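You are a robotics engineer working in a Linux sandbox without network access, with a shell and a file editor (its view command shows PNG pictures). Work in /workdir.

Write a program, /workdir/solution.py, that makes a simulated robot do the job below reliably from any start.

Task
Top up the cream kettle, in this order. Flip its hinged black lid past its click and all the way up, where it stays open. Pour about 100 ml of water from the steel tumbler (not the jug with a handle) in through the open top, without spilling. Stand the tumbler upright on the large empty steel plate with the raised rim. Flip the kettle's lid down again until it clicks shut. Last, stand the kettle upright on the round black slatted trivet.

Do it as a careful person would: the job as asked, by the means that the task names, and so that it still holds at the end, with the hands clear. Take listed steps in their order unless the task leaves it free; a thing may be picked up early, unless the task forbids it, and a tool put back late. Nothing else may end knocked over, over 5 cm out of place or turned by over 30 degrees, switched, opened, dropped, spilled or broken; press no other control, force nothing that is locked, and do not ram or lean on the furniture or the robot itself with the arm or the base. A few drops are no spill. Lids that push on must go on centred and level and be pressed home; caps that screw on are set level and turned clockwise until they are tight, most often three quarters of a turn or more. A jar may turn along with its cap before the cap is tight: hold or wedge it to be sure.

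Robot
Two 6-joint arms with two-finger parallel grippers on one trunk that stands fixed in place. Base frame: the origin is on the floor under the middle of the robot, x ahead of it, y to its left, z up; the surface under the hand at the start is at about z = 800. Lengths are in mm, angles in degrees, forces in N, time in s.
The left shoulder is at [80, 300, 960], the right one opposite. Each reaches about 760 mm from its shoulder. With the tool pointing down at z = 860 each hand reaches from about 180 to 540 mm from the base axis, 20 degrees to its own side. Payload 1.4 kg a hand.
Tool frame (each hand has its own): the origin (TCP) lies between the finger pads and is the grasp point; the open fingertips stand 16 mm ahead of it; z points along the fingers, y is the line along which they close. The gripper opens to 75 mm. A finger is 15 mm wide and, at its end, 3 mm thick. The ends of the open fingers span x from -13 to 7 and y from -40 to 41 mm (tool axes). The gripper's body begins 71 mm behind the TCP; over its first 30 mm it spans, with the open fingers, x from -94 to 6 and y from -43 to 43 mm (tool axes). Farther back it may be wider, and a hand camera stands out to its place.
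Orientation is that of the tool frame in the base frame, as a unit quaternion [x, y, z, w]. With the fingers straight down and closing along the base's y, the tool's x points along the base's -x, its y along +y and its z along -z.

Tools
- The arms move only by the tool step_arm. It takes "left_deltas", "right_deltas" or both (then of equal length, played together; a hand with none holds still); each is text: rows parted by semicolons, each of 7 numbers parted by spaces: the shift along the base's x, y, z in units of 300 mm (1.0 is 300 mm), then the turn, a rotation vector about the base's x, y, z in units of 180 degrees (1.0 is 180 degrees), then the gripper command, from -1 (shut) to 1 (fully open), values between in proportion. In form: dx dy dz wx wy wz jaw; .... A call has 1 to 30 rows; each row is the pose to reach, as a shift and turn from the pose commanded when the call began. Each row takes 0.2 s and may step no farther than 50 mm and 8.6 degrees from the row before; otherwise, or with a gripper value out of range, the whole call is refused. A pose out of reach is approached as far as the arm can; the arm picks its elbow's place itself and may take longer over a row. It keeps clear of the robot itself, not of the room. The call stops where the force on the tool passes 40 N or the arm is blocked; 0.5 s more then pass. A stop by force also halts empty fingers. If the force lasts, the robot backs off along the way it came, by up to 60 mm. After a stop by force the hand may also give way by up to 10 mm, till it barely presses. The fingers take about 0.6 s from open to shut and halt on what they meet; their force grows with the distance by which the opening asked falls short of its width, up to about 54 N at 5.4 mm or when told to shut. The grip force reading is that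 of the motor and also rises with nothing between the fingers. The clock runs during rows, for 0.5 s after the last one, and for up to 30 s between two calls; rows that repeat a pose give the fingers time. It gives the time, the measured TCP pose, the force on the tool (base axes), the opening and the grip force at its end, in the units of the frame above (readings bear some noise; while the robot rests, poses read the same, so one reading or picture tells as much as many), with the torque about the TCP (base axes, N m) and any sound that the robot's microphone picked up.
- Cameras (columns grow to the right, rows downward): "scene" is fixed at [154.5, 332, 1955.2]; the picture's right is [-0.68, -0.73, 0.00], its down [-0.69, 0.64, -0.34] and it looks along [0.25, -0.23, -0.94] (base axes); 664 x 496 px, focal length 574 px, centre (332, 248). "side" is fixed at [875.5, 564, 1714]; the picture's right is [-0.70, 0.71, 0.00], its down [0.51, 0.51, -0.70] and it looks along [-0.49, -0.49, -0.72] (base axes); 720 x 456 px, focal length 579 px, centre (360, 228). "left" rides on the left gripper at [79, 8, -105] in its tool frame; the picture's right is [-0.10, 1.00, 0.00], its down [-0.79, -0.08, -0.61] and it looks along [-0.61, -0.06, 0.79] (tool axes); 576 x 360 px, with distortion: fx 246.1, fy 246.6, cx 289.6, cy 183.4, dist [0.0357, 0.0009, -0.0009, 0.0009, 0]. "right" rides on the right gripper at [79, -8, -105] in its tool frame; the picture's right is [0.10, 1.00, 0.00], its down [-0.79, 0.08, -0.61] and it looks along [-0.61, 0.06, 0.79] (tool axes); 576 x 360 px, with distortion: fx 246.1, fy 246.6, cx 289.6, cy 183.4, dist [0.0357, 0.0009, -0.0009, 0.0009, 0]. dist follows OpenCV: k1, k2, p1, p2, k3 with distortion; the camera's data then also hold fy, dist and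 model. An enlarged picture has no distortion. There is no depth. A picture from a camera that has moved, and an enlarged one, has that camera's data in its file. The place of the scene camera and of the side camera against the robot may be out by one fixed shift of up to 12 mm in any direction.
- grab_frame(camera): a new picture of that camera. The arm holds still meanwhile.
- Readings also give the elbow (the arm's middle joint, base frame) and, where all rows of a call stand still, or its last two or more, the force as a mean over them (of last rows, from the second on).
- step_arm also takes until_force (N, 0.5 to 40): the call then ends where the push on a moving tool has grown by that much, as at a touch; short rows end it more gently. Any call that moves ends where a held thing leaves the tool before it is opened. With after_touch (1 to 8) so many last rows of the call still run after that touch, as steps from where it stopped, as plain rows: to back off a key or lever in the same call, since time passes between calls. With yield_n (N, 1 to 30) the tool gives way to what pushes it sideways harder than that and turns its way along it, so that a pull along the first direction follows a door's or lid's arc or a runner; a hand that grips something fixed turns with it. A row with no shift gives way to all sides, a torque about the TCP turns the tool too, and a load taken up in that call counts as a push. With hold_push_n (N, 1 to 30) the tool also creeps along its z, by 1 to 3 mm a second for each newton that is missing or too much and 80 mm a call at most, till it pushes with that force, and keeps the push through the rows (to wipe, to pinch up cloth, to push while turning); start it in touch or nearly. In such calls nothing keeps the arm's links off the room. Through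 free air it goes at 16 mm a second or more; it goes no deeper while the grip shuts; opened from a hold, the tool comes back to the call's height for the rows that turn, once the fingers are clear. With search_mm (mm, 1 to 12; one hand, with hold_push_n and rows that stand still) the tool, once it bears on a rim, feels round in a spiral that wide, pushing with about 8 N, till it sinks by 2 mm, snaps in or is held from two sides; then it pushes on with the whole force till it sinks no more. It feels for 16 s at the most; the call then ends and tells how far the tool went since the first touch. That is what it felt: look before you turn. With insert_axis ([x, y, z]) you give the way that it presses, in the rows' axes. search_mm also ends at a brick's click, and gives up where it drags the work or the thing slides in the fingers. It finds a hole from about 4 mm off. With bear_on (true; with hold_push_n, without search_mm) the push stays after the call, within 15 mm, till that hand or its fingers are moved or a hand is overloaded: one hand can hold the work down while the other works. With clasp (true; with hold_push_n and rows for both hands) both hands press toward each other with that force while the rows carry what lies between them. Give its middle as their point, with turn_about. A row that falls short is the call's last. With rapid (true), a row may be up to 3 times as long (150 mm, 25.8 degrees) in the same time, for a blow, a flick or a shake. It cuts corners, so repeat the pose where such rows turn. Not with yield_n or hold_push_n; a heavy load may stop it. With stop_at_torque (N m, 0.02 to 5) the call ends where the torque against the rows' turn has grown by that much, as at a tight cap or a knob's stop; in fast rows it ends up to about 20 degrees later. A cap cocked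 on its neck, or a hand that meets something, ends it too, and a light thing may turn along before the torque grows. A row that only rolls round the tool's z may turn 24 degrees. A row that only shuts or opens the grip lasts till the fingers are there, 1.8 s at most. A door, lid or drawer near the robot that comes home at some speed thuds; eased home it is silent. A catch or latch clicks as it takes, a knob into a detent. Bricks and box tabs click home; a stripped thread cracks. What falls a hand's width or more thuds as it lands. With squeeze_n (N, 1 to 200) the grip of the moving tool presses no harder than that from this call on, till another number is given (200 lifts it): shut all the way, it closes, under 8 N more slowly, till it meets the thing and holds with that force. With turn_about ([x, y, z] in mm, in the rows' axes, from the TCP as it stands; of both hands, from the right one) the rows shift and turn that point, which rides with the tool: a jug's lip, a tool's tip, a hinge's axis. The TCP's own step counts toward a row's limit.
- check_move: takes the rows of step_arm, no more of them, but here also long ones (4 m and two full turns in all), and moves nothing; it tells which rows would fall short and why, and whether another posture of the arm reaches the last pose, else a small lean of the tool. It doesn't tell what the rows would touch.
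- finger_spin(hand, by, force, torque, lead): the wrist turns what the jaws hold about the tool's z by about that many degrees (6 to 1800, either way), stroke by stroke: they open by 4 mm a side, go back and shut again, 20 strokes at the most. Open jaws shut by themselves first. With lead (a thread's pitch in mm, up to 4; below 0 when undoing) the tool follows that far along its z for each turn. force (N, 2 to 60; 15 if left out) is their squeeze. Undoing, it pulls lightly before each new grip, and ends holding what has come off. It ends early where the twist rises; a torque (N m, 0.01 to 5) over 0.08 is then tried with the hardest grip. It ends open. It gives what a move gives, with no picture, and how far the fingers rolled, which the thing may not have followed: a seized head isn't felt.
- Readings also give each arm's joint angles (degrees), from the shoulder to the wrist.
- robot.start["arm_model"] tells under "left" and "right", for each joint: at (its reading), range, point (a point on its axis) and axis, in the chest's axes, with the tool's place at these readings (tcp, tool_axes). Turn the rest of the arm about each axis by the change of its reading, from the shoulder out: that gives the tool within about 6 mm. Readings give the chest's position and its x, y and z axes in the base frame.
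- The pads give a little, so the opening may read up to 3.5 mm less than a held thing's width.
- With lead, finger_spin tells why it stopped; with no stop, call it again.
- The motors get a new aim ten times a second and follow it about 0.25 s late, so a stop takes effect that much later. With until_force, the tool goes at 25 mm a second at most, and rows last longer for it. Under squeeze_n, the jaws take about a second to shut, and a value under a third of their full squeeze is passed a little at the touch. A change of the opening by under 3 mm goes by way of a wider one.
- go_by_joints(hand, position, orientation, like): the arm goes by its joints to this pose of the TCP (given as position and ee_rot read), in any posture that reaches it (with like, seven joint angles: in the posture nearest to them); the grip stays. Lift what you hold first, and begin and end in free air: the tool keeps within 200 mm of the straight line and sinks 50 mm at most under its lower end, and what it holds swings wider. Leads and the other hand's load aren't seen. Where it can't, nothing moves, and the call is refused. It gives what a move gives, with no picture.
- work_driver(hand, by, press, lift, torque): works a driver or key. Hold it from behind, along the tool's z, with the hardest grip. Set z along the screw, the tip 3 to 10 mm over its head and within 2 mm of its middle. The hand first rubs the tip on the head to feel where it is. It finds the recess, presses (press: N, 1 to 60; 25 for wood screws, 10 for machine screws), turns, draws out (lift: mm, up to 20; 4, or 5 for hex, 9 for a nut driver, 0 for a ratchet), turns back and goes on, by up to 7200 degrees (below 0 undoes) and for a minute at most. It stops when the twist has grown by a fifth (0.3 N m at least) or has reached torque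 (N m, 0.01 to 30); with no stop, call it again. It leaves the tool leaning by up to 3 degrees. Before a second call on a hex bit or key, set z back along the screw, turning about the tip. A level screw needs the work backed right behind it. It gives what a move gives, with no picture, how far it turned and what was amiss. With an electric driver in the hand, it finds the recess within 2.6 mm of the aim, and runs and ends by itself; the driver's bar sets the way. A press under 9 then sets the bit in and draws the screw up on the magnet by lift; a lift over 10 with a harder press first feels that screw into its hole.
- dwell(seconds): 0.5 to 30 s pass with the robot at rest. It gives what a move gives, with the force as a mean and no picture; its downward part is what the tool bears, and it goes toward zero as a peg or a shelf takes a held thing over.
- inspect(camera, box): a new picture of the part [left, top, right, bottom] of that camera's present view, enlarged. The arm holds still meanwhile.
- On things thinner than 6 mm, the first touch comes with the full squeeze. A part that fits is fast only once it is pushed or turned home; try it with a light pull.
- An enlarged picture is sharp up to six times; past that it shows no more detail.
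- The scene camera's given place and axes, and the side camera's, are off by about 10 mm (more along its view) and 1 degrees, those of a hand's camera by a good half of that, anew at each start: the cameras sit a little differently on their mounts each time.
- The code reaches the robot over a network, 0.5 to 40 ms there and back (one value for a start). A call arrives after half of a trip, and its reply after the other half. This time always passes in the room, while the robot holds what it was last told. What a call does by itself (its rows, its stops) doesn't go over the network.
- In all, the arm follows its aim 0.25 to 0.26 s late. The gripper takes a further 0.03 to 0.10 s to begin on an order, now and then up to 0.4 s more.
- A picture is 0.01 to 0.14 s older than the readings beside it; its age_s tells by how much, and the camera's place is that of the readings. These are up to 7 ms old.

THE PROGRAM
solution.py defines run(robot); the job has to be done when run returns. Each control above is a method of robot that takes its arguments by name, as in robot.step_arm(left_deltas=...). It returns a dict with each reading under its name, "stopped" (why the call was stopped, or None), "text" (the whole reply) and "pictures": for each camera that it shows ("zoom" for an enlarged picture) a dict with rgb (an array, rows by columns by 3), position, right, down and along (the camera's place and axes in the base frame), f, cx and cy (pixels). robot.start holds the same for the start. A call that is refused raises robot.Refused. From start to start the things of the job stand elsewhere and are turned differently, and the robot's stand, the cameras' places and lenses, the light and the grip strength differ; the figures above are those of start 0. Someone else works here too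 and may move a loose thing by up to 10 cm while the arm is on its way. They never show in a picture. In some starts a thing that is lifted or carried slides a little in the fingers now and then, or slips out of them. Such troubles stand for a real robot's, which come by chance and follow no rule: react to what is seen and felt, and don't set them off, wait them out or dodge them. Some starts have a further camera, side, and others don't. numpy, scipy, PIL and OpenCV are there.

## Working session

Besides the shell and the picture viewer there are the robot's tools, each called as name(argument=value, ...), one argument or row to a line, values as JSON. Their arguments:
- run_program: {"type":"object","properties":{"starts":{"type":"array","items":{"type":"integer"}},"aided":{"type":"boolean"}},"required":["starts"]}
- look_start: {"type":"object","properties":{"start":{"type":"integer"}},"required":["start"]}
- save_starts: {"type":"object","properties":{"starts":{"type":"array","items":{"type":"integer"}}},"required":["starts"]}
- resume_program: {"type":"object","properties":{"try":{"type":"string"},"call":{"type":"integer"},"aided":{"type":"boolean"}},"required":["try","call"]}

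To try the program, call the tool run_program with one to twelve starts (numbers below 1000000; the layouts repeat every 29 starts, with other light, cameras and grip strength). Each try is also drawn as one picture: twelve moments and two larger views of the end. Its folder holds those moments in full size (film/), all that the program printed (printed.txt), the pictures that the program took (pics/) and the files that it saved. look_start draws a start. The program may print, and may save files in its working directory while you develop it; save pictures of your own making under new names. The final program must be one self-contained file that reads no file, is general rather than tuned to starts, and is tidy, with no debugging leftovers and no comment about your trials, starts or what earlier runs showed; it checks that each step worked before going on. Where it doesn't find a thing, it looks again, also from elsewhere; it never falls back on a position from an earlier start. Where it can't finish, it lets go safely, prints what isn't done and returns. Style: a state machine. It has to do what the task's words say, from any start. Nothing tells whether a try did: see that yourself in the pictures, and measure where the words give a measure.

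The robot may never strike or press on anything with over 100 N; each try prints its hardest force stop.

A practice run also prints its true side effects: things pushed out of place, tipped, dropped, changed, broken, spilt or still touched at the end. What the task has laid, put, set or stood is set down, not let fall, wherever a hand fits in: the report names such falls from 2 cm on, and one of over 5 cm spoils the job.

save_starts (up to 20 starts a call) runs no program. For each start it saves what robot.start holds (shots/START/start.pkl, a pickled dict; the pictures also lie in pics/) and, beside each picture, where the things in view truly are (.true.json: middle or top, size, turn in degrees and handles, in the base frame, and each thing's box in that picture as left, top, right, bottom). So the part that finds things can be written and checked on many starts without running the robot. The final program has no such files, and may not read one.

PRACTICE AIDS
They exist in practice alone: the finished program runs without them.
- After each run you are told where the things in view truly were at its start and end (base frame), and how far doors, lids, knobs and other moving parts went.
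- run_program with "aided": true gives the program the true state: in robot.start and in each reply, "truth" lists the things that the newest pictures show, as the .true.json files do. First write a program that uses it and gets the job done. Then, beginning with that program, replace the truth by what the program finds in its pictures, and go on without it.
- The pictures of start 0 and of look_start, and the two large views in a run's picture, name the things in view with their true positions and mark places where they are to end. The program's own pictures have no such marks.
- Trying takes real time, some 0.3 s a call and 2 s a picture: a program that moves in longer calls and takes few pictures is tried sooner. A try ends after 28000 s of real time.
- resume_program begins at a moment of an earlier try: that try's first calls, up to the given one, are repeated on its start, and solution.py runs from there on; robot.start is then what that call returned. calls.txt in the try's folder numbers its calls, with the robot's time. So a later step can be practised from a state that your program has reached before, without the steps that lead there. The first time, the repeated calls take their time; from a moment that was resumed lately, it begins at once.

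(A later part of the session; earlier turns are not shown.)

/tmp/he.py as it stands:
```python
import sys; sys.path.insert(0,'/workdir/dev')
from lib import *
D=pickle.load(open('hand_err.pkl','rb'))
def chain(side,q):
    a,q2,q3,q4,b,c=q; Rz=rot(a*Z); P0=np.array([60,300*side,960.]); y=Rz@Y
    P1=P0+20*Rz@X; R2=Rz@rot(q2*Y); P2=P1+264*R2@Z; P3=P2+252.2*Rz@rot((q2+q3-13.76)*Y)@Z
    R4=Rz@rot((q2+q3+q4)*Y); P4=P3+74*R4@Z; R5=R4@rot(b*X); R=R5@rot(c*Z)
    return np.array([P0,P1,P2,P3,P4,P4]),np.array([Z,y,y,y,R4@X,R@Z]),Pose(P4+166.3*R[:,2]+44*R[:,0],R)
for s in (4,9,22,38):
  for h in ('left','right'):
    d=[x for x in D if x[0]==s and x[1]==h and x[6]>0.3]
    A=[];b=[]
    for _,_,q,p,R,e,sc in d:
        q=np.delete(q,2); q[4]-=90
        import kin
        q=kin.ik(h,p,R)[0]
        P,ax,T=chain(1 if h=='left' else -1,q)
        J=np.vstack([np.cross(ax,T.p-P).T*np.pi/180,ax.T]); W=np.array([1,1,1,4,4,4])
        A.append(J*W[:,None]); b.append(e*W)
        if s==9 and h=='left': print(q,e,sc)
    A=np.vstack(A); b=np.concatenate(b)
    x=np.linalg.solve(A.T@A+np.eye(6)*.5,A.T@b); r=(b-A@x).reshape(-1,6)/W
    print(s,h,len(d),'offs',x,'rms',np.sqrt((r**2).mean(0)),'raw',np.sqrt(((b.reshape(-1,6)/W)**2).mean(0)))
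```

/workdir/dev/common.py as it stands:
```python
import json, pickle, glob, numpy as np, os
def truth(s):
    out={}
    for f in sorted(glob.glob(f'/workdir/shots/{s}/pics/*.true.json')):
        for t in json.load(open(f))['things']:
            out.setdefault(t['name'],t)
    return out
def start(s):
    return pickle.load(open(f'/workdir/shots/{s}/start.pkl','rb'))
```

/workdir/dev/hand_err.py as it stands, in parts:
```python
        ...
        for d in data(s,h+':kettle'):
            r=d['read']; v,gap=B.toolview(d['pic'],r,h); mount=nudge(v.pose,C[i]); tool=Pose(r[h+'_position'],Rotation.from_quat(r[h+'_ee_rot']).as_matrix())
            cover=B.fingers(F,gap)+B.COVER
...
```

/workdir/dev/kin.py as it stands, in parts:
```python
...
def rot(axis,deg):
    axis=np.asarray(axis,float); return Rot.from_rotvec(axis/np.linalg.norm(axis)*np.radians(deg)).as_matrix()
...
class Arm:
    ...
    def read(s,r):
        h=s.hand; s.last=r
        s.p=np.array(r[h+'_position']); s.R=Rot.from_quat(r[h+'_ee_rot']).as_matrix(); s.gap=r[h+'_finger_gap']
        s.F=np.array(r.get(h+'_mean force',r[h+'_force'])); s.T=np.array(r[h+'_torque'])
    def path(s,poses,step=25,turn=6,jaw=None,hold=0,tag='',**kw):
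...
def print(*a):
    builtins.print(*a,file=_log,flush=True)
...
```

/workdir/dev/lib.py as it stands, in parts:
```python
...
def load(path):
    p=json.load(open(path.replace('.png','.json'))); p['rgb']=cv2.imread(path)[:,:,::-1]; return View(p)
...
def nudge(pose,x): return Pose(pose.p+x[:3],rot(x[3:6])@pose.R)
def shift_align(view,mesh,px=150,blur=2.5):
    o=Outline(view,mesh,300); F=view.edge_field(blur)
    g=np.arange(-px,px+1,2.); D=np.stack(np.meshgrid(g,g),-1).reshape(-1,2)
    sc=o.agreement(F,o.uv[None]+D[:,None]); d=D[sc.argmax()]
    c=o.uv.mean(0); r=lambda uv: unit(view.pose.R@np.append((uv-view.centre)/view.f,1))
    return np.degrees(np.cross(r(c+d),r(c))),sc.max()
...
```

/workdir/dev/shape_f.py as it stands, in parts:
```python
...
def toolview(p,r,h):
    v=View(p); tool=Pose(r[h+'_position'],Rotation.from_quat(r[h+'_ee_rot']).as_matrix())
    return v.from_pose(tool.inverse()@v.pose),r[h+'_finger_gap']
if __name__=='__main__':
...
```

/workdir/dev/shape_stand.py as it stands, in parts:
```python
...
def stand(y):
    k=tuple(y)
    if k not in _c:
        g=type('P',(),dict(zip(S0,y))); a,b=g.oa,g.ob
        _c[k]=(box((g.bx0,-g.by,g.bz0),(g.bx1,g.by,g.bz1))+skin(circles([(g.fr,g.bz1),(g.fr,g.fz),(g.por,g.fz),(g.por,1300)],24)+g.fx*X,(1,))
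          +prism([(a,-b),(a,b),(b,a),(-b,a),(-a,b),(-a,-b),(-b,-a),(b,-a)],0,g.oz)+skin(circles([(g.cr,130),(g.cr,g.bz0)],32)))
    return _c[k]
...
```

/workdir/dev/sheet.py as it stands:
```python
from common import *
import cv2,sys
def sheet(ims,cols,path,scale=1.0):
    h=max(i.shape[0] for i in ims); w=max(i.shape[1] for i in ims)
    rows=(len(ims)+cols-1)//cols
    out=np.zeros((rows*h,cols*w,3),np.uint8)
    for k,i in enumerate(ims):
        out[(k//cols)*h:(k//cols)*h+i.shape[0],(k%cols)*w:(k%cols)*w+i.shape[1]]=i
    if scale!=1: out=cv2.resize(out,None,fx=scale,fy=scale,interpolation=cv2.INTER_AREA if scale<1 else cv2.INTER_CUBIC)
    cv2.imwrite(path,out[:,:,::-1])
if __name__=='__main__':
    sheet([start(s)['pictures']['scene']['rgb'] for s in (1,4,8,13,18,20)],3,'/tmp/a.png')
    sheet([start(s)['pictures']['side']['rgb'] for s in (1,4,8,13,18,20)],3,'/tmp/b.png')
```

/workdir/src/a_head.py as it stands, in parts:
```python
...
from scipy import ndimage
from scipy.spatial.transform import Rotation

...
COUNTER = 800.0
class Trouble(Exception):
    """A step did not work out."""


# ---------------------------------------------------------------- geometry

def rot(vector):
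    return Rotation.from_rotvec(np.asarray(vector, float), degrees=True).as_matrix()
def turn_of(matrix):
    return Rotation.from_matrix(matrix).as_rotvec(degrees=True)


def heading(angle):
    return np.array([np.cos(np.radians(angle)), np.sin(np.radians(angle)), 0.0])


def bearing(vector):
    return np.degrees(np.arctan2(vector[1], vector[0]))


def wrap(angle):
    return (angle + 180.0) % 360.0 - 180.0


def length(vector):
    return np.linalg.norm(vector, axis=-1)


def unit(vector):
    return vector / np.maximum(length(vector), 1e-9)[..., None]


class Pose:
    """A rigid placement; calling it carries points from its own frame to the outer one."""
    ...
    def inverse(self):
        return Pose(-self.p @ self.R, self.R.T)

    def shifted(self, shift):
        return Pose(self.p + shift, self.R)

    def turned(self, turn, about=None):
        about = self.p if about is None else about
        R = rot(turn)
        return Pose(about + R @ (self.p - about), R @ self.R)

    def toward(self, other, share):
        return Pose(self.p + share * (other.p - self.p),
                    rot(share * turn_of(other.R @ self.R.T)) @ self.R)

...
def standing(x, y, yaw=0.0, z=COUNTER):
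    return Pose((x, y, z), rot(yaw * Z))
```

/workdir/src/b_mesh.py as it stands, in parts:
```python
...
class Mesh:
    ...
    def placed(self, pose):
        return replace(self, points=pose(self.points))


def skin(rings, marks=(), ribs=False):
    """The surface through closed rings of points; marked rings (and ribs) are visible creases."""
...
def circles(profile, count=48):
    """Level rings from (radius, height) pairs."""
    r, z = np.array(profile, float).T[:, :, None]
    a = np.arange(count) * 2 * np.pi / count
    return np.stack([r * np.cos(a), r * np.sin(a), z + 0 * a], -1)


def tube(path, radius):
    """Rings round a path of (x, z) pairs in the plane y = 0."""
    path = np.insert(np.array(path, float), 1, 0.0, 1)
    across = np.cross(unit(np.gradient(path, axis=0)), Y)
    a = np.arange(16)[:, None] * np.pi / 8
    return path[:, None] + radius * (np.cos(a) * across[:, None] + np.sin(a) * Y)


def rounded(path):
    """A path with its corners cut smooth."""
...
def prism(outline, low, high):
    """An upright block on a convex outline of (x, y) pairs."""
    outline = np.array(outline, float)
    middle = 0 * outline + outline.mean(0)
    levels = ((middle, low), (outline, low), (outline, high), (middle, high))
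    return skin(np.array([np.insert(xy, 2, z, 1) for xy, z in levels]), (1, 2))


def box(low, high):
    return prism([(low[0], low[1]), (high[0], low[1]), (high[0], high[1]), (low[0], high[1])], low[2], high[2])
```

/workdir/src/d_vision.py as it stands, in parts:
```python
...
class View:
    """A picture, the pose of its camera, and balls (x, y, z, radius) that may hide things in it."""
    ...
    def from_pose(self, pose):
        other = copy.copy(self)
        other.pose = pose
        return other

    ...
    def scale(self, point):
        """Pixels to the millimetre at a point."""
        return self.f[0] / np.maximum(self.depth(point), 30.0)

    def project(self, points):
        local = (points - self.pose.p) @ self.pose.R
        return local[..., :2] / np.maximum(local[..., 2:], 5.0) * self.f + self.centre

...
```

```bash
cd /workdir && cat > src/c_shapes.py <<'E'
# ---------------------------------------------------------------- shapes

# The kettle's frame stands on its axis, with x toward the handle and the hinge.
HINGE = np.array([58.5, 0.0, 199.0])
KNOB = np.array([-16.0, 0.0, 222.0])
HANDLE_X = 122.0
MOUTH = 196.0
LID_OPEN = 82.0
TUMBLER_HEIGHT = 96.0
LIP_RADIUS = 38.0
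PLATE_FLOOR = 5.0
TRIVET_TOP = 18.0


def kettle_body(spout):
    wall = [(np.interp(z, (35, 110, 194), (77.2, 68.9, 59.1)), z) for z in (35, 110, 150, 165, 178, 187, 194)]
    rings = circles([(77.6, 0), (78.6, 11.5), (78.6, 13)] + wall + [(59.2, MOUTH), (55.7, MOUTH), (57.2, 184)], 72)
    aside = 180 - np.abs(np.degrees(np.arctan2(rings[..., 1], rings[..., 0])))
    bulge = spout * np.exp(-(aside / 20) ** 2) * np.clip((rings[..., 2] - 150) / 46, 0, 1) ** 2
    rings[..., :2] += unit(rings[..., :2]) * bulge[..., None]
    return skin(rings, (0, 2, 9, 11))


def kettle_lid():
    dome = circles([(0, 199.4), (58, 199.4), (57, 201.7), (40, 207), (20, 210), (0, 211)])
    dome[..., 0] = np.maximum(dome[..., 0], -45.0)
    knob = circles([(5, 209), (5, 216), (10, 216.5), (12, 219), (12, 224.4), (9, 227.4), (0, 228.4)], 24)
    return skin(dome, (1,)) + skin(knob + KNOB[0] * X)


def trivet_shape():
    shape = skin(circles([(80.9, 11.3), (90, 11.3), (90, 16.3), (80.9, 16.3), (80.9, 11.3)], 64))
    for y in 20.3 * np.arange(-3, 4):
        half = np.sqrt(81 ** 2 - y ** 2)
        shape += box((-half, y - 4, 13.3), (half, y + 4, 17.3))
    return shape


def stand_shape():
    a, b = 224.4, 92.3
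    return (box((-78.9, -432.8, 795.9), (163.3, 432.8, 858.1))
            + skin(circles([(43.6, 858.1), (43.6, 862.6), (25.5, 862.6), (25.5, 1500)], 24) - 46 * X, (1,))
            + prism([(a, -b), (a, b), (b, a), (-b, a), (-a, b), (-a, -b), (-b, -a), (b, -a)], 0, 45)
            + skin(circles([(84.1, 130), (84.1, 795.9)], 32)))


def finger_shape():
    sections = [(16, -3.9, 5.6, 0.2, 2.7), (12, -8.4, 6.2, 0.1, 3.4), (0, -18.6, 5.9, 0.2, 5.5),
                (-15, -32.5, 6.6, 1.2, 8.5), (-30, -46.2, 6.3, 2.1, 15.3), (-50, -72, 6.1, 3, 23.8),
                (-66, -94, 5, 4, 24.8)]
    rings = np.array([[(x0, y0, z), (x0, y1, z), (x1, y1, z), (x1, y0, z)] for z, x0, x1, y0, y1 in sections])
    return np.concatenate([0 * rings[:1] + rings[0].mean(0), rings])


def fingers(gap):
    rings = finger_shape() + gap / 2 * Y
    return skin(rings) + skin(rings[:, ::-1] * (1, -1, 1))


def lid_pose(angle):
    return Pose().turned(angle * Y, HINGE)


HANDLE = skin(tube(rounded([(57, 178), (100, 181), (120, 165), (121, 113), (124, 61), (104, 43), (72, 41)]), 11.7))
SWITCH = box((96, -11.5, 19), (124.3, 11.5, 26)).placed(Pose(R=rot(-61.7 * Z)))
LID = kettle_lid()
PALM = box((-95, -75, -100), (7, 75, -56))
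STAND = stand_shape()
SHAPES = {
    "kettle": kettle_body(22.8) + HANDLE + SWITCH,
    "tumbler": skin(circles([(0, 0), (24, 0), (27, 4), (35.5, 91), (39, 95.3), (37.5, TUMBLER_HEIGHT),
                             (35.1, 95), (26, 4), (0, 3)]), (6,)),
    "plate": skin(circles([(96, 0), (105.3, 18), (108.3, 21.6), (104.3, 21), (93.7, 4), (0, 4)], 64), (4,)),
    "trivet": trivet_shape(),
}


E
cat >> src/b_mesh.py <<'E'
def cloud(mesh, spacing):
    """Points spread over a mesh, about so far apart."""
    patches = []
    for a, b, c, d in mesh.points[mesh.quads]:
        u = np.linspace(0, 1, int(2 * max(length(b - a), length(c - d)) / spacing) + 2)[:, None]
        v = np.linspace(0, 1, int(2 * max(length(d - a), length(c - b)) / spacing) + 2)[:, None, None]
        patches.append(((1 - v) * (a + u * (b - a)) + v * (d + u * (c - d))).reshape(-1, 3))
    points = np.vstack(patches)
    return points[np.unique(np.round(points / spacing), axis=0, return_index=True)[1]]


E
cat > /tmp/kp.py <<'E'
import sys; sys.path.insert(0,'/workdir/dev')
from lib import *
import glob
exec(open('/tmp/he.py').read().split('for s in')[0].split("'rb'))")[1])
np.set_printoptions(precision=2)
for f in sorted(glob.glob('/workdir/runs/*/joints.jsonl')):
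    T=[];E=[]
    for l in open(f):
        h,tag,qc,q,ja,F,M=json.loads(l)
        P,ax,t=chain(1 if h=='left' else -1,q)
        tau=np.cross(ax,t.p-P)@F/1000+ax@M
        T.append(tau);E.append(np.radians(np.array(q)-qc))
    T=np.array(T);E=np.array(E)
    print(f.split('/')[3],len(T),'kp',(T*E).sum(0)/(E*E).sum(0),'|e|',np.degrees(np.percentile(np.abs(E),70,0)),'mean',np.degrees(E.mean(0)))
E
cd dev && python3 /tmp/kp.py; cat ../runs/007_start3/log.txt | cut -c1-220 | head -40
```

```text
007_start3 128 kp [28.89 72.46 63.77  7.54 11.07  3.18] |e| [0.21 0.64 0.61 0.74 0.43 0.5 ] mean [-0.08  0.19  0.45  0.29 -0.16  0.85]
008_start22 34 kp [ 28.6  -42.09 111.59 -33.58  -4.9   -1.12] |e| [0.27 0.48 0.52 0.47 0.36 0.37] mean [ 0.    0.06  0.01  0.1  -0.02  0.03]
008_start38 34 kp [ 16.01 -18.97  82.95 -34.2   -3.83  -0.07] |e| [0.42 0.42 0.49 0.41 0.42 0.28] mean [-0.11 -0.01  0.11  0.05 -0.07 -0.04]
008_start4 34 kp [  7.67 -23.32  98.9  -29.19  -2.33  -2.61] |e| [0.5  0.42 0.59 0.65 0.54 0.4 ] mean [-0.26  0.12 -0.13  0.31 -0.23 -0.2 ]
008_start9 34 kp [  6.78 -35.15 111.99 -45.24   4.41  -1.05] |e| [0.29 0.43 0.55 0.53 0.43 0.37] mean [-0.09  0.03  0.06  0.11 -0.07 -0.06]
at t=94.0 l p=[507.2 204.7 845.4] e=[-0.8 -1.7  3. ] er=[-0.2 -0.4 -0.9] F=[-4.   0.9  1.2] T=[-0.01 -0.12 -0.09] gap=75.0 g=0.0
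      TRUE [{'centre': [510.0, 205.0, 848.0], 'yaw': -88.0, 'tilt': 0, 'foot_top_z': [800.0, 897.0]}]
grip t=95.4 l p=[507.2 205.5 844.8] e=[-0.8 -0.9  2.4] er=[-0.1 -0.5 -0.4] F=[-2.1  1.   1. ] T=[-0.02 -0.09 -0.07] gap=69.3 g=30.7
      TRUE [{'centre': [513.0, 205.0, 849.0], 'yaw': -83.0, 'tilt': 2, 'foot_top_z': [799.0, 898.0]}]
lift t=99.1 l p=[496.4 209.1 917.7] e=[-11.6   2.7 -24.7] er=[ 1.1  4.2 -0.1] F=[ 1.2  0.9 -4.9] T=[0.01 0.03 0.05] gap=68.2 g=30.4
      TRUE [{'centre': [504.0, 208.0, 919.0], 'yaw': -80.0, 'tilt': 6, 'foot_top_z': [867.0, 971.0]}]
tilt t=101.6 l p=[499.6 208.6 929.9] e=[ -8.4   2.2 -12.5] er=[ 0.5  3.3 -0.2] F=[0.2 0.9 1. ] T=[-0.04  0.14 -0.01] gap=68.2 g=30.1
      TRUE [{'centre': [508.0, 207.0, 930.0], 'yaw': -79.0, 'tilt': 23, 'foot_top_z': [868.0, 993.0]}]
down t=107.2 l p=[507.3 206.6 845. ] e=[-0.7  0.2  2.6] er=[ 0.5  0.2 -0.1] F=[-0.2  0.2  2.8] T=[ 0.09  0.1  -0.03] gap=68.2 g=30.3
grip t=109.3 l p=[507.1 206.1 845.2] e=[-0.9 -0.3  2.8] er=[ 0.5  0.2 -0.3] F=[-0.2 -0.3 -0.3] T=[ 0.02 -0.03  0.03] gap=75.0 g=0.2
      TRUE [{'centre': [513.0, 203.0, 848.0], 'yaw': -80.0, 'tilt': 0, 'foot_top_z': [800.0, 896.0]}]
at t=122.5 l p=[523.9 199.9 836.2] e=[ 0.5 -1.1  6.2] er=[-0.4 -1.  -0.4] F=[-3.4  1.2  1.6] T=[ 0.01 -0.14 -0.03] gap=75.0 g=0.0
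      TRUE [{'centre': [518.0, 202.0, 848.0], 'yaw': -73.0, 'tilt': 1, 'foot_top_z': [800.0, 897.0]}]
grip t=123.9 l p=[524.6 200.4 836.3] e=[ 1.2 -0.6  6.3] er=[-0.4 -1.1 -0.3] F=[-4.6  0.6  3. ] T=[ 0.03 -0.07  0.04] gap=71.5 g=25.9
      TRUE [{'centre': [519.0, 203.0, 849.0], 'yaw': -72.0, 'tilt': 1, 'foot_top_z': [799.0, 898.0]}]
lift t=127.1 l p=[511.  204.  905.3] e=[-12.4   3.  -24.7] er=[0.9 4.1 0.1] F=[-1.2 -0.3 -6.1] T=[-0.02 -0.14 -0.03] gap=71.5 g=26.4
      TRUE [{'centre': [506.0, 206.0, 915.0], 'yaw': -71.0, 'tilt': 6, 'foot_top_z': [862.0, 968.0]}]
tilt t=129.5 l p=[515.2 202.7 918.5] e=[ -8.2   1.7 -11.5] er=[ 0.3  3.3 -0.1] F=[-0.3 -0.6  0.6] T=[-0.03  0.06  0.  ] gap=71.5 g=25.9
      TRUE [{'centre': [510.0, 202.0, 927.0], 'yaw': -70.0, 'tilt': 24, 'foot_top_z': [863.0, 992.0]}]
down t=135.1 l p=[525.7 199.6 836.5] e=[ 2.3 -1.4  6.5] er=[ 0.3 -0.7 -0.3] F=[-2.7  0.1  4.2] T=[0.05 0.07 0.  ] gap=71.5 g=25.9
grip t=136.7 l p=[525.7 199.3 836.9] e=[ 2.3 -1.7  6.9] er=[ 0.4 -0.7 -0.2] F=[-0.2  0.2 -0.1] T=[-0.06 -0.05  0.02] gap=75.0 g=0.1
      TRUE [{'centre': [519.0, 202.0, 848.0], 'yaw': -73.0, 'tilt': 0, 'foot_top_z': [800.0, 896.0]}]
TRIAL 10 20 5 935 [ 53.  18. 122. -26.  32.  13.] [ 57.   9. 129. -23.  36.  15.]
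grip t=152.5 r p=[421.2  45.5 936.6] e=[-1.6  1.2  2.8] er=[ 1.9  0.3 -0.6] F=[-2.3 -2.8  0.8] T=[0.44 0.19 0.07] gap=22.9 g=51.7
dz40 t=155.1 r p=[417.3  43.8 947.2] e=[ -5.5  -0.5 -26.6] er=[-0.5  3.1 -0.1] F=[ 1.7  1.  -7.8] T=[ 0.51 -0.06 -0.07] gap=22.9 g=51.9
      TRUE [{'centre': [507.0, 55.0, 905.0], 'yaw': -170.0, 'tilt': 5, 'foot_top_z': [797.0, 1012.0]}]
dz80 t=157.6 r p=[410.4  37.4 963. ] e=[-12.4  -6.9 -50.8] er=[-4.7  6.6  0.8] F=[ 0.5  0.4 -9.9] T=[ 0.36  0.12 -0.08] gap=22.9 g=52.1
      TRUE [{'centre': [496.0, 48.0, 913.0], 'yaw': -170.0, 'tilt': 10, 'foot_top_z': [794.0, 1032.0]}]
dz120 t=160.2 r p=[405.4  33.4 982.1] e=[-17.4 -10.9 -71.7] er=[-7.9  9.6  1.7] F=[  0.8   0.5 -11.2] T=[ 0.18  0.39 -0.07] gap=22.9 g=52.5
      TRUE [{'centre': [485.0, 41.0, 922.0], 'yaw': -170.0, 'tilt': 17, 'foot_top_z': [789.0, 1056.0]}]
      TRUE [{'centre': [485.0, 41.0, 923.0], 'yaw': -170.0, 'tilt': 18, 'foot_top_z': [789.0, 1058.0]}]
dz90 t=172.9 r p=[409.7  36.9 980. ] e=[-13.1  -7.4 -43.8] er=[-5.6  6.9  1.3] F=[ 1.6  3.4 -1.7] T=[0.09 0.39 0.02] gap=22.9 g=52.3
      TRUE [{'centre': [489.0, 44.0, 922.0], 'yaw': -170.0, 'tilt': 16, 'foot_top_z': [790.0, 1053.0]}]
dz0 t=177.1 r p=[423.5  46.9 943.3] e=[0.7 2.6 9.5] er=[ 2.1 -0.3 -0.6] F=[-2.3 -1.   2.3] T=[ 0.32 -0.19 -0.03] gap=22.9 g=52.3
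      TRUE [{'centre': [512.0, 59.0, 903.0], 'yaw': -171.0, 'tilt': 3, 'foot_top_z': [798.0, 1008.0]}]
   !! {'right hand out of reach, approached as far as the arm can': "row 1 (row 1: the arm can't take that pose from this posture; short by 0.0 mm and 3.0 degrees)"}
grip t=178.9 r p=[423.1  47.  943.4] e=[0.3 2.7 9.6] er=[ 3.1 -0.1 -1.3] F=[0.8 1.7 0.5] T=[ 0.01  0.04 -0.02] gap=49.9 g=0.1
      TRUE [{'centre': [509.0, 57.0, 898.0], 'yaw': -172.0, 'tilt': 0, 'foot_top_z': [800.0, 996.0]}]
TRIAL 10 20 25 935 [ 52.  22. 118. -27.  31.  13.] [ 58.   9. 129. -22.  37.  16.]
grip t=186.1 r p=[438.4  55.5 930.9] e=[-0.8  2.1  4.6] er=[ 5.5  0.  -1.5] F=[-2.1 -2.4 -0.1] T=[ 0.46  0.16 -0.01] gap=21.1 g=52.1
```

```bash
cd /workdir && df -h . | tail -1 && cat > src/e_arm.py <<'E'
# ---------------------------------------------------------------- arms

JOINT_RANGE = np.array([(-140, 140), (-88, 118), (35, 175), (-88, 88), (-88, 88), (-118, 118)], float)
STIFFNESS = np.radians([80e3, 80e3, 80e3, 10e3, 10e3, 10e3])    # N mm to the degree
FRICTION = np.array([0.2, 0.3, 0.35, 0.35, 0.25, 0.2])          # degrees by which a joint trails
LOAD_FRICTION = 0.15
FINGER_CLOUD = cloud(skin(finger_shape()), 9)


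def tool(azimuth, pitch, roll=0.0):
    """Axes of a hand that points along an azimuth and so far below level."""
    return rot(azimuth * Z) @ rot((90 + pitch) * Y) @ rot(roll * Z)


def backed(pose, distance):
    return pose.shifted(-distance * pose.R[:, 2])


def span(a, b):
    """Length of a move, with a turn counted as the way that a point 300 mm out goes."""
    return max(length(b.p - a.p), 5.3 * length(turn_of(b.R @ a.R.T)))


def steps_between(a, b, longest):
    count = int(span(a, b) / longest) + 1
    return [a.toward(b, (k + 1) / count) for k in range(count)]


def string_of_balls(a, b, radius, count):
    return np.insert(np.linspace(a, b, count), 3, radius, 1)


@dataclass
class Load:
    """What a hand holds: its pose and its centre of mass in the tool frame, and the gap it leaves."""
    name: str
    pose: Pose
    centre: np.ndarray
    gap: float
    weight: float = 0.0


class Arm:
    """One arm. Its poses are true ones: readings corrected by joint offsets and a small shift."""

    def __init__(self, robot, name):
        self.robot, self.name = robot, name
        self.side = 1.0 if name == "left" else -1.0
        self.base = np.array([60.0, 300.0 * self.side, 960.0])
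        self.park = Pose((245.0, 300.0 * self.side, 1080.0), tool(0, 40))
        self.error = np.zeros(9)
        self.lean = np.zeros(6)
        self.load = None
        self.mount = None
        self.jaw = 75.0
        self.read(robot.start)
        self.aim = self.command = self.reading

    def read(self, reply):
        self.reading = Pose(reply[self.name + "_position"],
                            Rotation.from_quat(reply[self.name + "_ee_rot"]).as_matrix())
        self.q = self.solve(self.reading)
        self.gap = reply[self.name + "_finger_gap"]

    def solve(self, pose):
        wrist = pose.p - 166.3 * pose.R[:, 2] - 44 * pose.R[:, 0] - self.base
        swing = np.arctan2(wrist[1], wrist[0])
        c, s = np.cos(swing), np.sin(swing)
        R = np.array([[c, s, 0], [-s, c, 0], [0, 0, 1]]) @ pose.R
        pitch = np.arctan2(-R[2, 2], R[0, 2]) + np.pi / 2
        out, up = np.hypot(wrist[0], wrist[1]) - 20 - 74 * np.sin(pitch), wrist[2] - 74 * np.cos(pitch)
        bend = np.arccos(np.clip((out ** 2 + up ** 2 - 264 ** 2 - 252.2 ** 2) / (2 * 264 * 252.2), -1, 1))
        shoulder = np.arctan2(out, up) - np.arctan2(252.2 * np.sin(bend), 264 + 252.2 * np.cos(bend))
        elbow = bend + np.radians(13.76)
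        return np.degrees([swing, shoulder, elbow, pitch - shoulder - elbow,
                           -np.arcsin(np.clip(R[1, 2], -1, 1)), np.arctan2(R[1, 0], R[1, 1])])

    def chain(self, q):
        """Places and axes of the joints, and the pose of the tool."""
        out, across = heading(q[0]), heading(q[0] + 90)
        pitches = np.radians([q[1], q[1] + q[2] - 13.76, q[1] + q[2] + q[3]])[:, None]
        links = np.sin(pitches) * out + np.cos(pitches) * Z
        places = np.cumsum([self.base, 20 * out, 264 * links[0], 252.2 * links[1], 74 * links[2], 0 * Z], 0)
        wrist = np.array([np.cross(across, links[2]), across, links[2]]).T
        R = wrist @ rot(q[4] * X) @ rot(q[5] * Z)
        axes = np.array([Z, across, across, across, wrist[:, 0], R[:, 2]])
        return places, axes, Pose(places[5] + 166.3 * R[:, 2] + 44 * R[:, 0], R)

    def true_pose(self, q, error):
        return self.chain(q + error[:6])[2].shifted(error[6:])

    @property
    def pose(self):
        return self.true_pose(self.q, self.error)

    def joints(self, pose):
        return self.solve(pose.shifted(-self.error[6:])) - self.error[:6]

    def sag(self, q, weight):
        """How far the joints give under the load."""
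        if not weight:
            return np.zeros(6)
        places, axes, hand = self.chain(q)
        return weight * np.cross(axes, hand(self.load.centre) - places)[:, 2] / STIFFNESS

    def margin(self, pose):
        """Degrees left to the nearest joint limit."""
        q = self.joints(pose)
        ends = np.array([q, q + self.sag(q, self.load.weight if self.load else 0)])
        return min((ends - JOINT_RANGE[:, 0]).min(), (JOINT_RANGE[:, 1] - ends).min())

    def balls(self, pose):
        """Balls that wrap the arm, the gripper's body and the camera, without the fingers."""
        places, axes, _ = self.chain(self.solve(pose))
        return np.vstack([
            string_of_balls(places[1], places[2], 45, 7), string_of_balls(places[2], places[3], 40, 8),
            string_of_balls(places[3], places[4], 40, 3),
            string_of_balls(places[4], places[4] - 60 * axes[4], 38, 3),
            string_of_balls(places[4], pose((-44, 0, -105)), 40, 3),
            string_of_balls(pose((-72, -35, -80)), pose((-16, -35, -80)), 26, 3),
            string_of_balls(pose((-72, 35, -80)), pose((-16, 35, -80)), 26, 3),
            string_of_balls(pose((5, 0, -125)), pose((65, 8 * self.side, -112)), 12, 5),
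            [[*pose((84, 8 * self.side, -112)), 22]]])

    def order_for(self, q, weight):
        """The pose to command so that the soft joints come to rest at q."""
        sag = self.sag(q, weight)
        return self.chain(q + sag + self.lean * (FRICTION + LOAD_FRICTION * np.abs(sag)))[2]

    def follow(self, poses, speed=140.0, weight=None, touching=False, **options):
        """Go smoothly through poses; the weight borne changes evenly to the one given.

        In free air a move begins from where the hand is, so that errors do not add up. In touch
        it begins from the last aim, so that forces do not add up. Gives the last reply.
        """
        borne = self.load.weight if self.load else 0.0
        weight = borne if weight is None else weight
        if not touching:
            self.aim, self.command = self.pose, self.order_for(self.q, borne)
        poses = [self.aim, *poses]
        marks = np.cumsum([0.0] + [span(a, b) + 1e-6 for a, b in zip(poses, poses[1:])])
        count = int(max(marks[-1] / (0.2 * speed), abs(weight - borne))) + 2
        q, orders = self.joints(self.aim), [self.command]
        for time in np.arange(1, count + 1) / count:
            place = np.interp(marks[-1] * time ** 2 * (3 - 2 * time), marks, range(len(poses)))
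            leg = min(int(place), len(poses) - 2)
            before, q = q, self.joints(poses[leg].toward(poses[leg + 1], place - leg))
            self.lean = np.clip(self.lean + (q - before) / 0.15, -1, 1)
            orders += steps_between(orders[-1], self.order_for(q, borne + time * (weight - borne)), 44)
        self.aim = poses[-1]
        if self.load:
            self.load.weight = weight
        return self.send(orders[1:] + orders[-1:], **options)

    def send(self, orders, **options):
        heard = ""
        for first in range(0, len(orders), 30):
            part = orders[first:first + 30]
            rows = [(*(pose.p - self.command.p) / 300, *turn_of(pose.R @ self.command.R.T) / 180,
                     self.jaw / 37.5 - 1) for pose in part]
            text = ";".join(" ".join(f"{value:.6f}" for value in row) for row in rows)
            reply = self.robot.step_arm(**{self.name + "_deltas": text}, **options)
            self.read(reply)
            self.command = part[-1]
            heard += reply["text"]
            note_move(self, reply)  #D
            if reply["stopped"]:
                self.aim, self.command = self.pose, self.reading
                raise Trouble(f"the {self.name} arm was stopped: {reply['stopped']}")
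        return heard

    def settle(self, pose, within=2.0, tries=3):
        """Correct the hand's pose in free air till it is near enough."""
        for _ in range(tries):
            if length(self.pose.p - pose.p) < within and span(self.pose, pose) < 2.5 * within:
                return
            self.follow([pose], speed=50)

    def set_jaw(self, gap, squeeze=200):
        self.jaw = gap
        self.send([self.command] * 3, squeeze_n=squeeze)


E
cat > src/f_room.py <<'E'
# ---------------------------------------------------------------- what is where

TREES = {name: cKDTree(cloud(shape, 5)) for name, shape in {**SHAPES, "lid": LID}.items()}
CARRIED = {"tumbler": cloud(SHAPES["tumbler"], 14), "kettle": cloud(SHAPES["kettle"], 24)}
CLUTTER_HEIGHT = 70.0


class Room:
    """The known places of the things, and the free space that they leave to the arms."""

    def __init__(self, arms):
        self.arms = arms
        self.poses = {}
        self.lid = 0.0

    def held(self):
        return [arm.load.name for arm in self.arms if arm.load]

    def shape(self, name, lid=None):
        if name != "kettle":
            return SHAPES[name]
        return SHAPES[name] + LID.placed(lid_pose(self.lid if lid is None else lid))

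    def distance(self, name, balls, lid=None):
        pose = self.poses["kettle"] @ lid_pose(self.lid if lid is None else lid) if name == "lid" else self.poses[name]
        return (TREES[name].query(pose.inverse()(balls[:, :3]), distance_upper_bound=95)[0] - balls[:, 3]).min()

    def clearance(self, arm, pose, touch=(), gap=None, lid=None):
        """Free space round an arm and its load; fingers and load may meet what touch names."""
        gap = arm.gap if gap is None else gap
        tips = [(FINGER_CLOUD + gap / 2 * Y) * (1, side, 1) for side in (1, -1)]
        if arm.load:
            tips.append(arm.load.pose(CARRIED[arm.load.name]))
        body = arm.balls(pose)
        whole = np.vstack([body, np.insert(pose(np.vstack(tips)), 3, 0.0, 1)])
        names = [name for name in self.poses if name not in self.held()]
        names += ["lid"] * ("kettle" in names)
        gaps = [self.distance(name, body if name in touch else whole, lid) for name in names]
        low = body if "counter" in touch else whole
        gaps.append((low[:, 2] - low[:, 3]).min() - COUNTER)
        for other in self.arms:
            if other is not arm:
                balls = other.balls(other.pose)
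                balls = np.vstack([balls, [*other.pose((-30, 0, -30)), 65]])
                gaps.append((length(whole[:, None, :3] - balls[:, :3]) - whole[:, 3:] - balls[:, 3]).min() - 15)
        return min(min(gaps), 50.0)

    def route(self, arm, goal, start=None):
        """Waypoints to a goal that keep clear of things and keep a load upright."""
        start = start or arm.pose
        ends = [(pose, self.clearance(arm, pose) - 3, min(arm.margin(pose) - 1, 3)) for pose in (start, goal)]
        floor = min(start.p[2], goal.p[2])

        def passable(a, b, wanted):
            poses = steps_between(a, b, 25)
            return (all(arm.margin(pose) > min(end[2] for end in ends) for pose in poses)
                    and all(self.clearance(arm, pose) > min(wanted, *(room + 0.15 * length(pose.p - end.p)
                                                                      for end, room, _ in ends))
                            for pose in poses[::3] + poses))

        detours = []
        for share, rise, pull, swing in product((0.5, 0.15, 0.85, 0.0, 1.0), (0, 50, 110, 180, 260),
                                                (0, 70, 150, -70), (0, 35, -35)):
            via = start.toward(goal, share)
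            via = via.shifted(rise * Z - pull * heading(bearing(via.p - arm.base))).turned(swing * Z)
            detours.append([via, goal])
        if not arm.load:
            joints = np.linspace(arm.solve(start), arm.solve(goal), 7)[1:-1]
            for rise in (0, 60, 130):
                detours.append([arm.chain(q)[2].shifted(rise * Z) for q in joints] + [goal])
            for back, rise in product((0, 60), (0, 60, 150)):
                detours.append([backed(start, back).shifted(rise * Z), arm.park,
                                backed(goal, back).shifted(rise * Z), goal])
        detours = [way for way in detours if min(pose.p[2] for pose in way) >= floor - 1]
        detours.sort(key=lambda way: sum(span(a, b) + length(b.p - a.p) for a, b in zip([start] + way, way)))
        for wanted in (35, 20):
            for way in detours:
                if all(passable(a, b, wanted) for a, b in zip([start] + way, way)):
                    return way
        raise Trouble(f"the {arm.name} arm has no free way")


E
sed -i 's/^from scipy.spatial.transform/from scipy.spatial import cKDTree\nfrom scipy.spatial.transform/' src/a_head.py
cat >> dev/lib.py <<'E'
class Fake:
    def __init__(s,st): s.start=st
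def note_move(*a): pass
def note(*a):
    if os.environ.get('V'): print(*a)
E
cat > /tmp/t.py <<'E'
import sys; sys.path.insert(0,'/workdir/dev')
from lib import *
ims=[]
for s,cam in ((4,'side'),(9,'side'),(22,'scene'),(4,'scene')):
    st=start(s); v=View(st['pictures'][cam]); 
    r,sc=shift_align(v,STAND,30,1.5); x,_=fit(lambda c:[(v.from_pose(nudge(v.pose,c)),STAND,None)],np.r_[0,0,0,r],[8,8,8,.8,.8,.8],(10,6,4,3),np.zeros(6)); v=v.from_pose(nudge(v.pose,x))
    k=2; im=cv2.resize(v.rgb,None,fx=k,fy=k,interpolation=cv2.INTER_CUBIC); im=(255*(im/255.)**.6).astype(np.uint8)
    a=Arm(Fake(st),'right')
    for b in a.balls(a.pose): cv2.circle(im,tuple((v.project(b[:3])*k).astype(int).tolist()),int(b[3]*v.scale(b[:3])*k),(0,255,0),1)
    u,w=(v.project(a.pose((-44,0,-170)))*k).astype(int); u=max(u,260);w=max(w,230)
    ims.append(im[w-230:w+230,u-260:u+260])
sheet(ims,2,'/tmp/a.png')
E
python3 /tmp/t.py
```

```text
/dev/vda        252G  1.9G   80G   3% /
```

View /tmp/a.png

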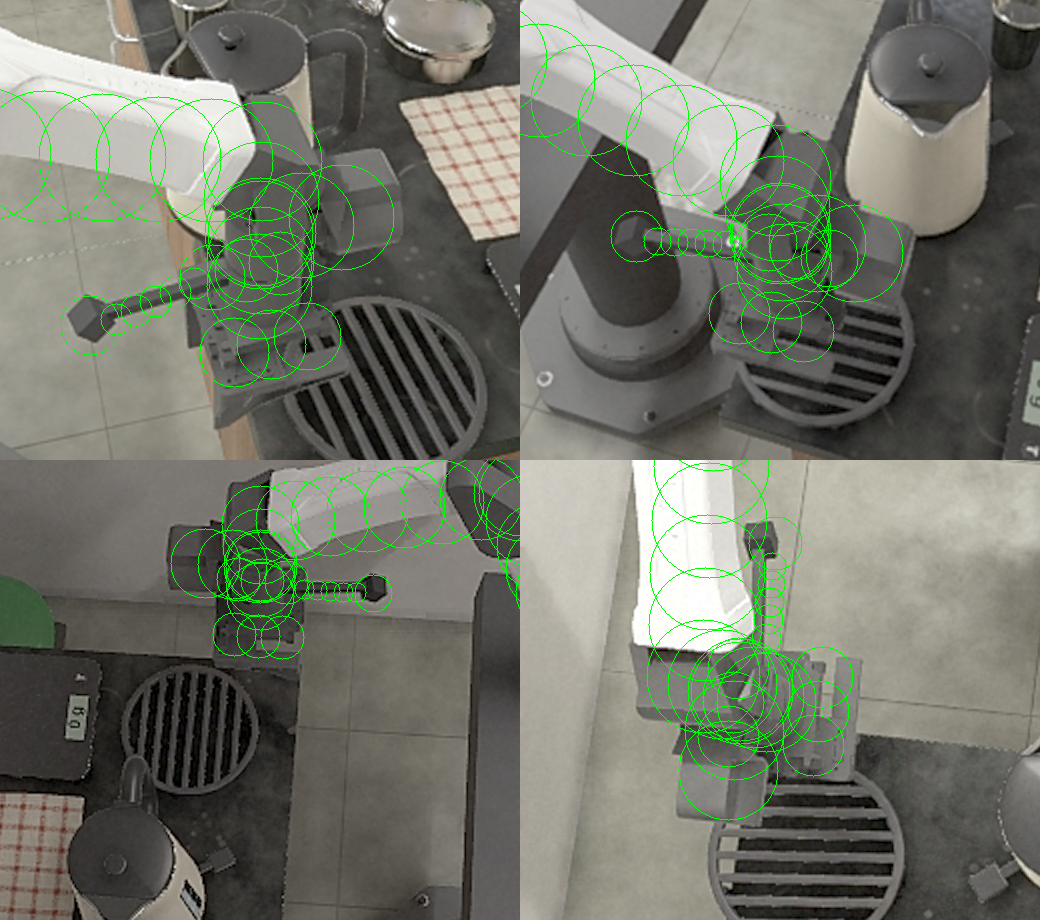

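```bash
cd /workdir && sed -i 's/60 \* axes\[4\], 38, 3/60 * axes[4], 42, 3/' src/e_arm.py && cat > src/g_plans.py <<'E'
# ---------------------------------------------------------------- choosing grips

STANDOFF = 65.0
KNOB_GAP = 56.0
HANDLE_GAP = 56.0
LIFT = 45.0


def best_plan(room, options, what):
    """The option with the most room to spare.

    An option is (cost, arm, checks, result); a check is a pose, the clearance that is ample there,
    and the arguments for Room.clearance.
    """
    def shortage(value, ample):
        return 100.0 * max(1 - value / ample, 0.0) ** 2

    ranked = []
    for cost, arm, checks, result in options:
        if all(arm.margin(pose) > 3 for pose, _, _ in checks):
            ranked.append((cost + shortage(min(arm.margin(pose) for pose, _, _ in checks), 25), arm, checks, result))
    ranked.sort(key=lambda option: option[0])
    least, best = np.inf, None
    for cost, arm, checks, result in ranked:
        worst = 0.0
        for pose, ample, arguments in checks:
            if cost + worst >= least:
                break
            lack = shortage(room.clearance(arm, pose, **arguments), ample)
            worst = max(worst, lack if lack < 60 else np.inf)
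        if cost + worst < least:
            least, best = cost + worst, result
            kept = arm, checks  #D
    if best is None:
        raise OutOfReach(f"no way was found to {what}")
    note("plan", what, kept[0].name, round(least), "margin", round(min(kept[0].margin(p) for p, _, _ in kept[1])), "clear", [round(room.clearance(kept[0], p, **a)) for p, _, a in kept[1]], "az/pitch", [(round(bearing(p.R[:, 2])), round(p.tilt - 90)) for p, _, _ in (kept[1][0], kept[1][-1])])  #D
    best_plan.cost = least  #D
    return best


def azimuths(arm, point, step=10):
    """Directions from which an arm may come at a point, each with how far it is from straight."""
    return [(bearing(point - arm.base) + aside, abs(aside)) for aside in range(-80, 81, step)]


def knob_grip(kettle, azimuth, pitches, angle):
    """The hand on the knob at a lid angle. The knob swivels between the pads as the pitch changes."""
    pitch = np.interp(angle, (0, LID_OPEN), pitches)
    return kettle @ lid_pose(angle) @ backed(Pose(KNOB + Z, tool(azimuth, pitch)), 9)


def plan_lid(room, first, last):
    """An arm, and the azimuth and pitches of knob_grip, to swing the lid between two angles."""
    kettle = room.poses["kettle"]

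    def options():
        for arm in room.arms:
            for (azimuth, aside), shut, raised in product(azimuths(arm, kettle.p), (25, 38, 52),
                                                          (20, 32, 45, 60, 80, 100, 120)):
                grip = azimuth - kettle.yaw, (shut, raised)
                way = [(knob_grip(kettle, *grip, angle), angle) for angle in np.linspace(first, last, 4)]
                ends = [(backed(pose, STANDOFF), angle) for pose, angle in (way[0], way[-1])]
                checks = [(pose, 18, dict(touch=["lid"], gap=KNOB_GAP, lid=angle)) for pose, angle in way + ends]
                yield 0.05 * aside + 0.2 * abs(shut - 38) + 0.3 * max(38 - raised, 0), arm, checks, (arm, *grip)

    return best_plan(room, options(), "swing the lid")


def tumbler_grip(tumbler, azimuth):
    return Pose(tumbler.p + 50 * Z, tool(azimuth, 32))


def plan_tumbler(room):
    """An arm and an azimuth to take the tumbler from; the arm also reaches the plate."""
    tumbler, plate = room.poses["tumbler"], room.poses["plate"]

    def options():
        for arm in room.arms:
            if max(arm.margin(tumbler_grip(plate, azimuth)) for azimuth, _ in azimuths(arm, plate.p)) < 3:
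                continue
            for azimuth, aside in azimuths(arm, tumbler.p, 8):
                grip = tumbler_grip(tumbler, azimuth)
                near = grip.shifted(-STANDOFF * heading(azimuth) + 10 * Z)
                checks = [(pose, 30, dict(touch=["tumbler", "counter"], gap=75))
                          for pose in (grip, near, grip.shifted(100 * Z))]
                yield 0.1 * aside + 0.3 * max(abs(azimuth) - 40, 0), arm, checks, (arm, azimuth)

    return best_plan(room, options(), "take the tumbler")


def pouring(kettle, load, azimuth, direction, rise, tilt):
    """The hand that tilts the tumbler toward a direction, with its lip over the kettle's mouth."""
    forward = bearing(load.pose.R[2])
    height = MOUTH + rise + np.interp(tilt, (0, 25, 45, 70, 90), (96, 85, 40, 14, 5))
    lip = kettle.p + height * Z - 15 * heading(direction)
    upright = Pose(lip - TUMBLER_HEIGHT * Z - LIP_RADIUS * heading(direction), rot((azimuth - forward) * Z))
    return upright.turned(tilt * heading(direction + 90), lip) @ load.pose.inverse()


def plan_pour(room, arm):
    """Azimuth, direction and rise for pouring."""
    kettle = room.poses["kettle"]

    def options():
        for (azimuth, aside), way, rise in product(azimuths(arm, kettle.p), (-75, -60, -45, 45, 60, 75),
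                                                   (25, 45, 70, 100)):
            plan = azimuth, azimuth + way, rise
            checks = [(pouring(kettle, arm.load, *plan, tilt), 22, {}) for tilt in (30, 45, 60, 78)]
            yield 0.05 * aside + 0.2 * abs(abs(way) - 65) + 0.4 * (rise - 25), arm, checks, plan

    return best_plan(room, options(), "pour")


def handle_grip(azimuth, pitch):
    """A hand on the upright bar of the handle, in the kettle's frame."""
    return Pose(HANDLE_X * X + 122 * Z + 8 * heading(azimuth), tool(azimuth, pitch))


def kettle_load(grip, weight, gap=23.0):
    return Load("kettle", grip.inverse(), grip.inverse()((5, 0, 80)), gap, weight)


def plan_carry(room, spots):
    """An arm, a grip on the handle and the kettle's pose at the best of some spots."""
    kettle = room.poses["kettle"]

    def options():
        for arm, azimuth, pitch in product(room.arms, range(75, 286, 15), (12, 25, 38)):
            grip = handle_grip(azimuth, pitch)
            laden = copy.copy(arm)
            laden.load = kettle_load(grip, 11.0)
            empty = [(backed(kettle @ grip, back), dict(touch=["kettle"], gap=HANDLE_GAP)) for back in (0, STANDOFF)]
            if not all(arm.margin(pose) > 4 and room.clearance(arm, pose, **how) > 10 for pose, how in empty):
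                continue
            for spot in spots:
                checks = [(place.shifted(rise * Z) @ grip, 20, dict(touch=["trivet", "counter"], gap=23))
                          for place in (kettle, spot) for rise in (0, LIFT)]
                cost = 0.05 * abs(wrap(spot.yaw - kettle.yaw)) + 0.2 * abs(pitch - 20)
                yield cost + max(abs(azimuth - 180) - 85, 0), laden, checks, (arm, grip, spot)

    return best_plan(room, options(), "carry the kettle")


E
python3 - <<'E'
import re
p='/workdir/src/a_head.py'; s=open(p).read()
s=s.replace('''    """A step did not work out."""
''','''    """A step did not work out."""


class OutOfReach(Trouble):
    """No arm has room for a step as things stand."""
''')
open(p,'w').write(s)
p='/workdir/src/f_room.py'; s=open(p).read()
s=s.replace("if other is not arm:","if other.name != arm.name:")
s=s.replace("names = [name for name in self.poses if name not in self.held()]","names = [name for name in self.poses if not (arm.load and arm.load.name == name)]")
s=s.replace('''        low = body if "counter" in touch else whole
        gaps.append((low[:, 2] - low[:, 3]).min() - COUNTER)
''','''        if "counter" not in touch:
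            gaps.append((whole[:, 2] - whole[:, 3]).min() - COUNTER)
''')
open(p,'w').write(s)
E
cat > dev/cover.py <<'E'
from lib import *
rng=np.random.default_rng(0)
def setup(s):
    st=start(s%29); T=truth(s%29); arms=[Arm(Fake(st),n) for n in('left','right')]
    for a in arms: a.q=a.solve(a.park)
    room=Room(arms); room.poses={n:true_pose(T,n) for n in SHAPES}
    if s>=29: room.poses['kettle']=standing(*room.poses['kettle'].p[:2],rng.uniform(-180,180))
    return room,arms
def tr(f,*a):
    try: r=f(*a); return r,'%3d'%best_plan.cost
    except Trouble: return None,' XX'
if __name__=='__main__':
  for s in range(int(sys.argv[1]),int(sys.argv[2])):
    room,arms=setup(s); K=room.poses['kettle']; t0=time.time()
    l,lc=tr(plan_lid,room,0,82); room.lid=82
    t,tc=tr(plan_tumbler,room); a=arms[0]; g=tumbler_grip(room.poses['tumbler'],0); h=g.inverse()@room.poses['tumbler']
    a.load=Load('tumbler',h,h(40*Z),68,2.2); a.gap=68
    p,pc=tr(plan_pour,room,a); a.load=None; room.lid=0; room.poses['tumbler']=room.poses['plate']
    c,cc=tr(plan_carry,room,[standing(*room.poses['trivet'].p[:2],y,818) for y in range(0,360,20)])
    print(s,K.p[:2].round().astype(int),round(K.yaw),'| lid',lc,l and (l[0].name[0],round(wrap(l[1])),l[2]),'| tum',tc,t and round(t[1]),'| pour',pc,p and (round(p[0]),round(p[1]-p[0]),p[2]),'| carry',cc,c and (c[0].name[0],round(bearing(c[1].R[:,2])),round(c[1].tilt-90),round(c[2].yaw)),'%.0fs'%(time.time()-t0))
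E
cd dev && export OMP_NUM_THREADS=1 && (python3 cover.py 0 15 > /tmp/c1 2>&1 & python3 cover.py 15 29 > /tmp/c2 2>&1; wait; cat /tmp/c1 /tmp/c2)
```

```text
0 [506 -30] -173 | lid   0 ('r', -155, (38, 80)) | tum  59 -1 | pour  XX None | carry   2 ('r', -135, 25, 180) 1s
1 [620 -83] -90 | lid   3 ('r', 101, (25, 45)) | tum  59 -33 | pour  XX None | carry   1 ('r', 105, 25, -80) 0s
2 [468 -46] -169 | lid   0 ('r', -159, (38, 80)) | tum  63 26 | pour  XX None | carry   1 ('r', -165, 25, -160) 1s
3 [540  58] -172 | lid   0 ('l', 145, (38, 80)) | tum  57 -4 | pour  XX None | carry   1 ('l', 105, 25, 180) 1s
4 [498 -42] 8 | lid  XX None | tum  58 -21 | pour   3 (-18, 75, 25) | carry  XX None 0s
5 [ 549 -128] 172 | lid   0 ('r', -153, (38, 80)) | tum  57 -20 | pour  XX None | carry   1 ('r', -150, 25, 180) 1s
6 [570 -33] -90 | lid   0 ('r', 108, (38, 45)) | tum  59 -13 | pour  87 (-43, -75, 25) | carry   1 ('r', 105, 25, -80) 1s
7 [549 -31] -84 | lid   0 ('r', 103, (38, 45)) | tum  60 -35 | pour  18 (-44, -75, 25) | carry   1 ('r', 105, 25, -80) 1s
8 [ 515 -101] 72 | lid   3 ('l', -104, (25, 45)) | tum  58 -30 | pour  XX None | carry   1 ('l', -135, 12, 80) 0s
9 [502 -54] 107 | lid   0 ('l', -146, (38, 80)) | tum  57 -23 | pour  XX None | carry   1 ('l', 180, 25, 100) 1s
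10 [620 -33] -90 | lid   3 ('r', 105, (25, 45)) | tum  59 -9 | pour  XX None | carry   1 ('r', 105, 25, -80) 0s
11 [516   8] -121 | lid   0 ('r', 155, (38, 80)) | tum  59 -1 | pour  42 (-83, -75, 25) | carry   1 ('r', 105, 25, -120) 1s
12 [490 -80] 142 | lid   0 ('l', 176, (38, 80)) | tum  59 -30 | pour  XX None | carry   1 ('r', -105, 25, 140) 1s
13 [502 -76] 15 | lid  XX None | tum  60 -4 | pour   9 (-20, 75, 25) | carry  XX None 0s
14 [523 -43] 100 | lid   3 ('l', -126, (38, 80)) | tum  60 14 | pour  XX None | carry   1 ('l', -165, 25, 100) 1s
15 [487 -23] -14 | lid  XX None | tum  57 -28 | pour   2 (-37, 75, 25) | carry  10 ('r', 90, 12, -60) 0s
16 [510 -16] 98 | lid   1 ('l', -113, (38, 60)) | tum  58 -28 | pour  XX None | carry   1 ('l', -150, 25, 100) 1s
17 [519 -33] 26 | lid  45 ('l', -92, (25, 20)) | tum  57 -24 | pour   7 (-6, 75, 25) | carry  XX None 0s
18 [481 -26] 88 | lid   0 ('l', -116, (38, 60)) | tum  64 43 | pour  XX None | carry   1 ('l', -150, 25, 80) 1s
19 [457 -21] -14 | lid  XX None | tum  56 -16 | pour   2 (-39, 75, 25) | carry   8 ('r', 90, 25, -60) 0s
20 [ 571 -155] 102 | lid   2 ('r', -76, (38, 32)) | tum  57 -22 | pour  XX None | carry   1 ('r', -120, 25, 100) 1s
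21 [527 -72] -91 | lid   1 ('r', 97, (38, 45)) | tum  59 -31 | pour  34 (-59, -75, 25) | carry   1 ('r', 105, 25, -100) 1s
22 [570  17] -90 | lid   3 ('r', 112, (25, 60)) | tum  58 -11 | pour  23 (-49, -75, 25) | carry   1 ('r', 105, 25, -80) 1s
23 [467   0] 14 | lid  XX None | tum  59 3 | pour   3 (-6, 75, 25) | carry   9 ('l', -90, 12, 60) 0s
24 [520  17] -90 | lid   0 ('r', 115, (38, 60)) | tum  57 -23 | pour   3 (-62, -75, 25) | carry   1 ('r', 105, 25, -80) 1s
25 [528  31] 3 | lid  XX None | tum  58 -1 | pour   2 (-20, 75, 25) | carry  XX None 0s
26 [502   5] 180 | lid   0 ('l', 147, (38, 80)) | tum  60 -12 | pour  XX None | carry   1 ('r', -135, 25, 180) 1s
27 [ 531 -103] 84 | lid   3 ('l', -114, (25, 60)) | tum  58 -38 | pour  XX None | carry   6 ('r', -105, 25, 80) 1s
28 [465 -51] -4 | lid  XX None | tum  61 24 | pour   2 (-31, 75, 25) | carry  45 ('r', 90, 12, -40) 0s
```

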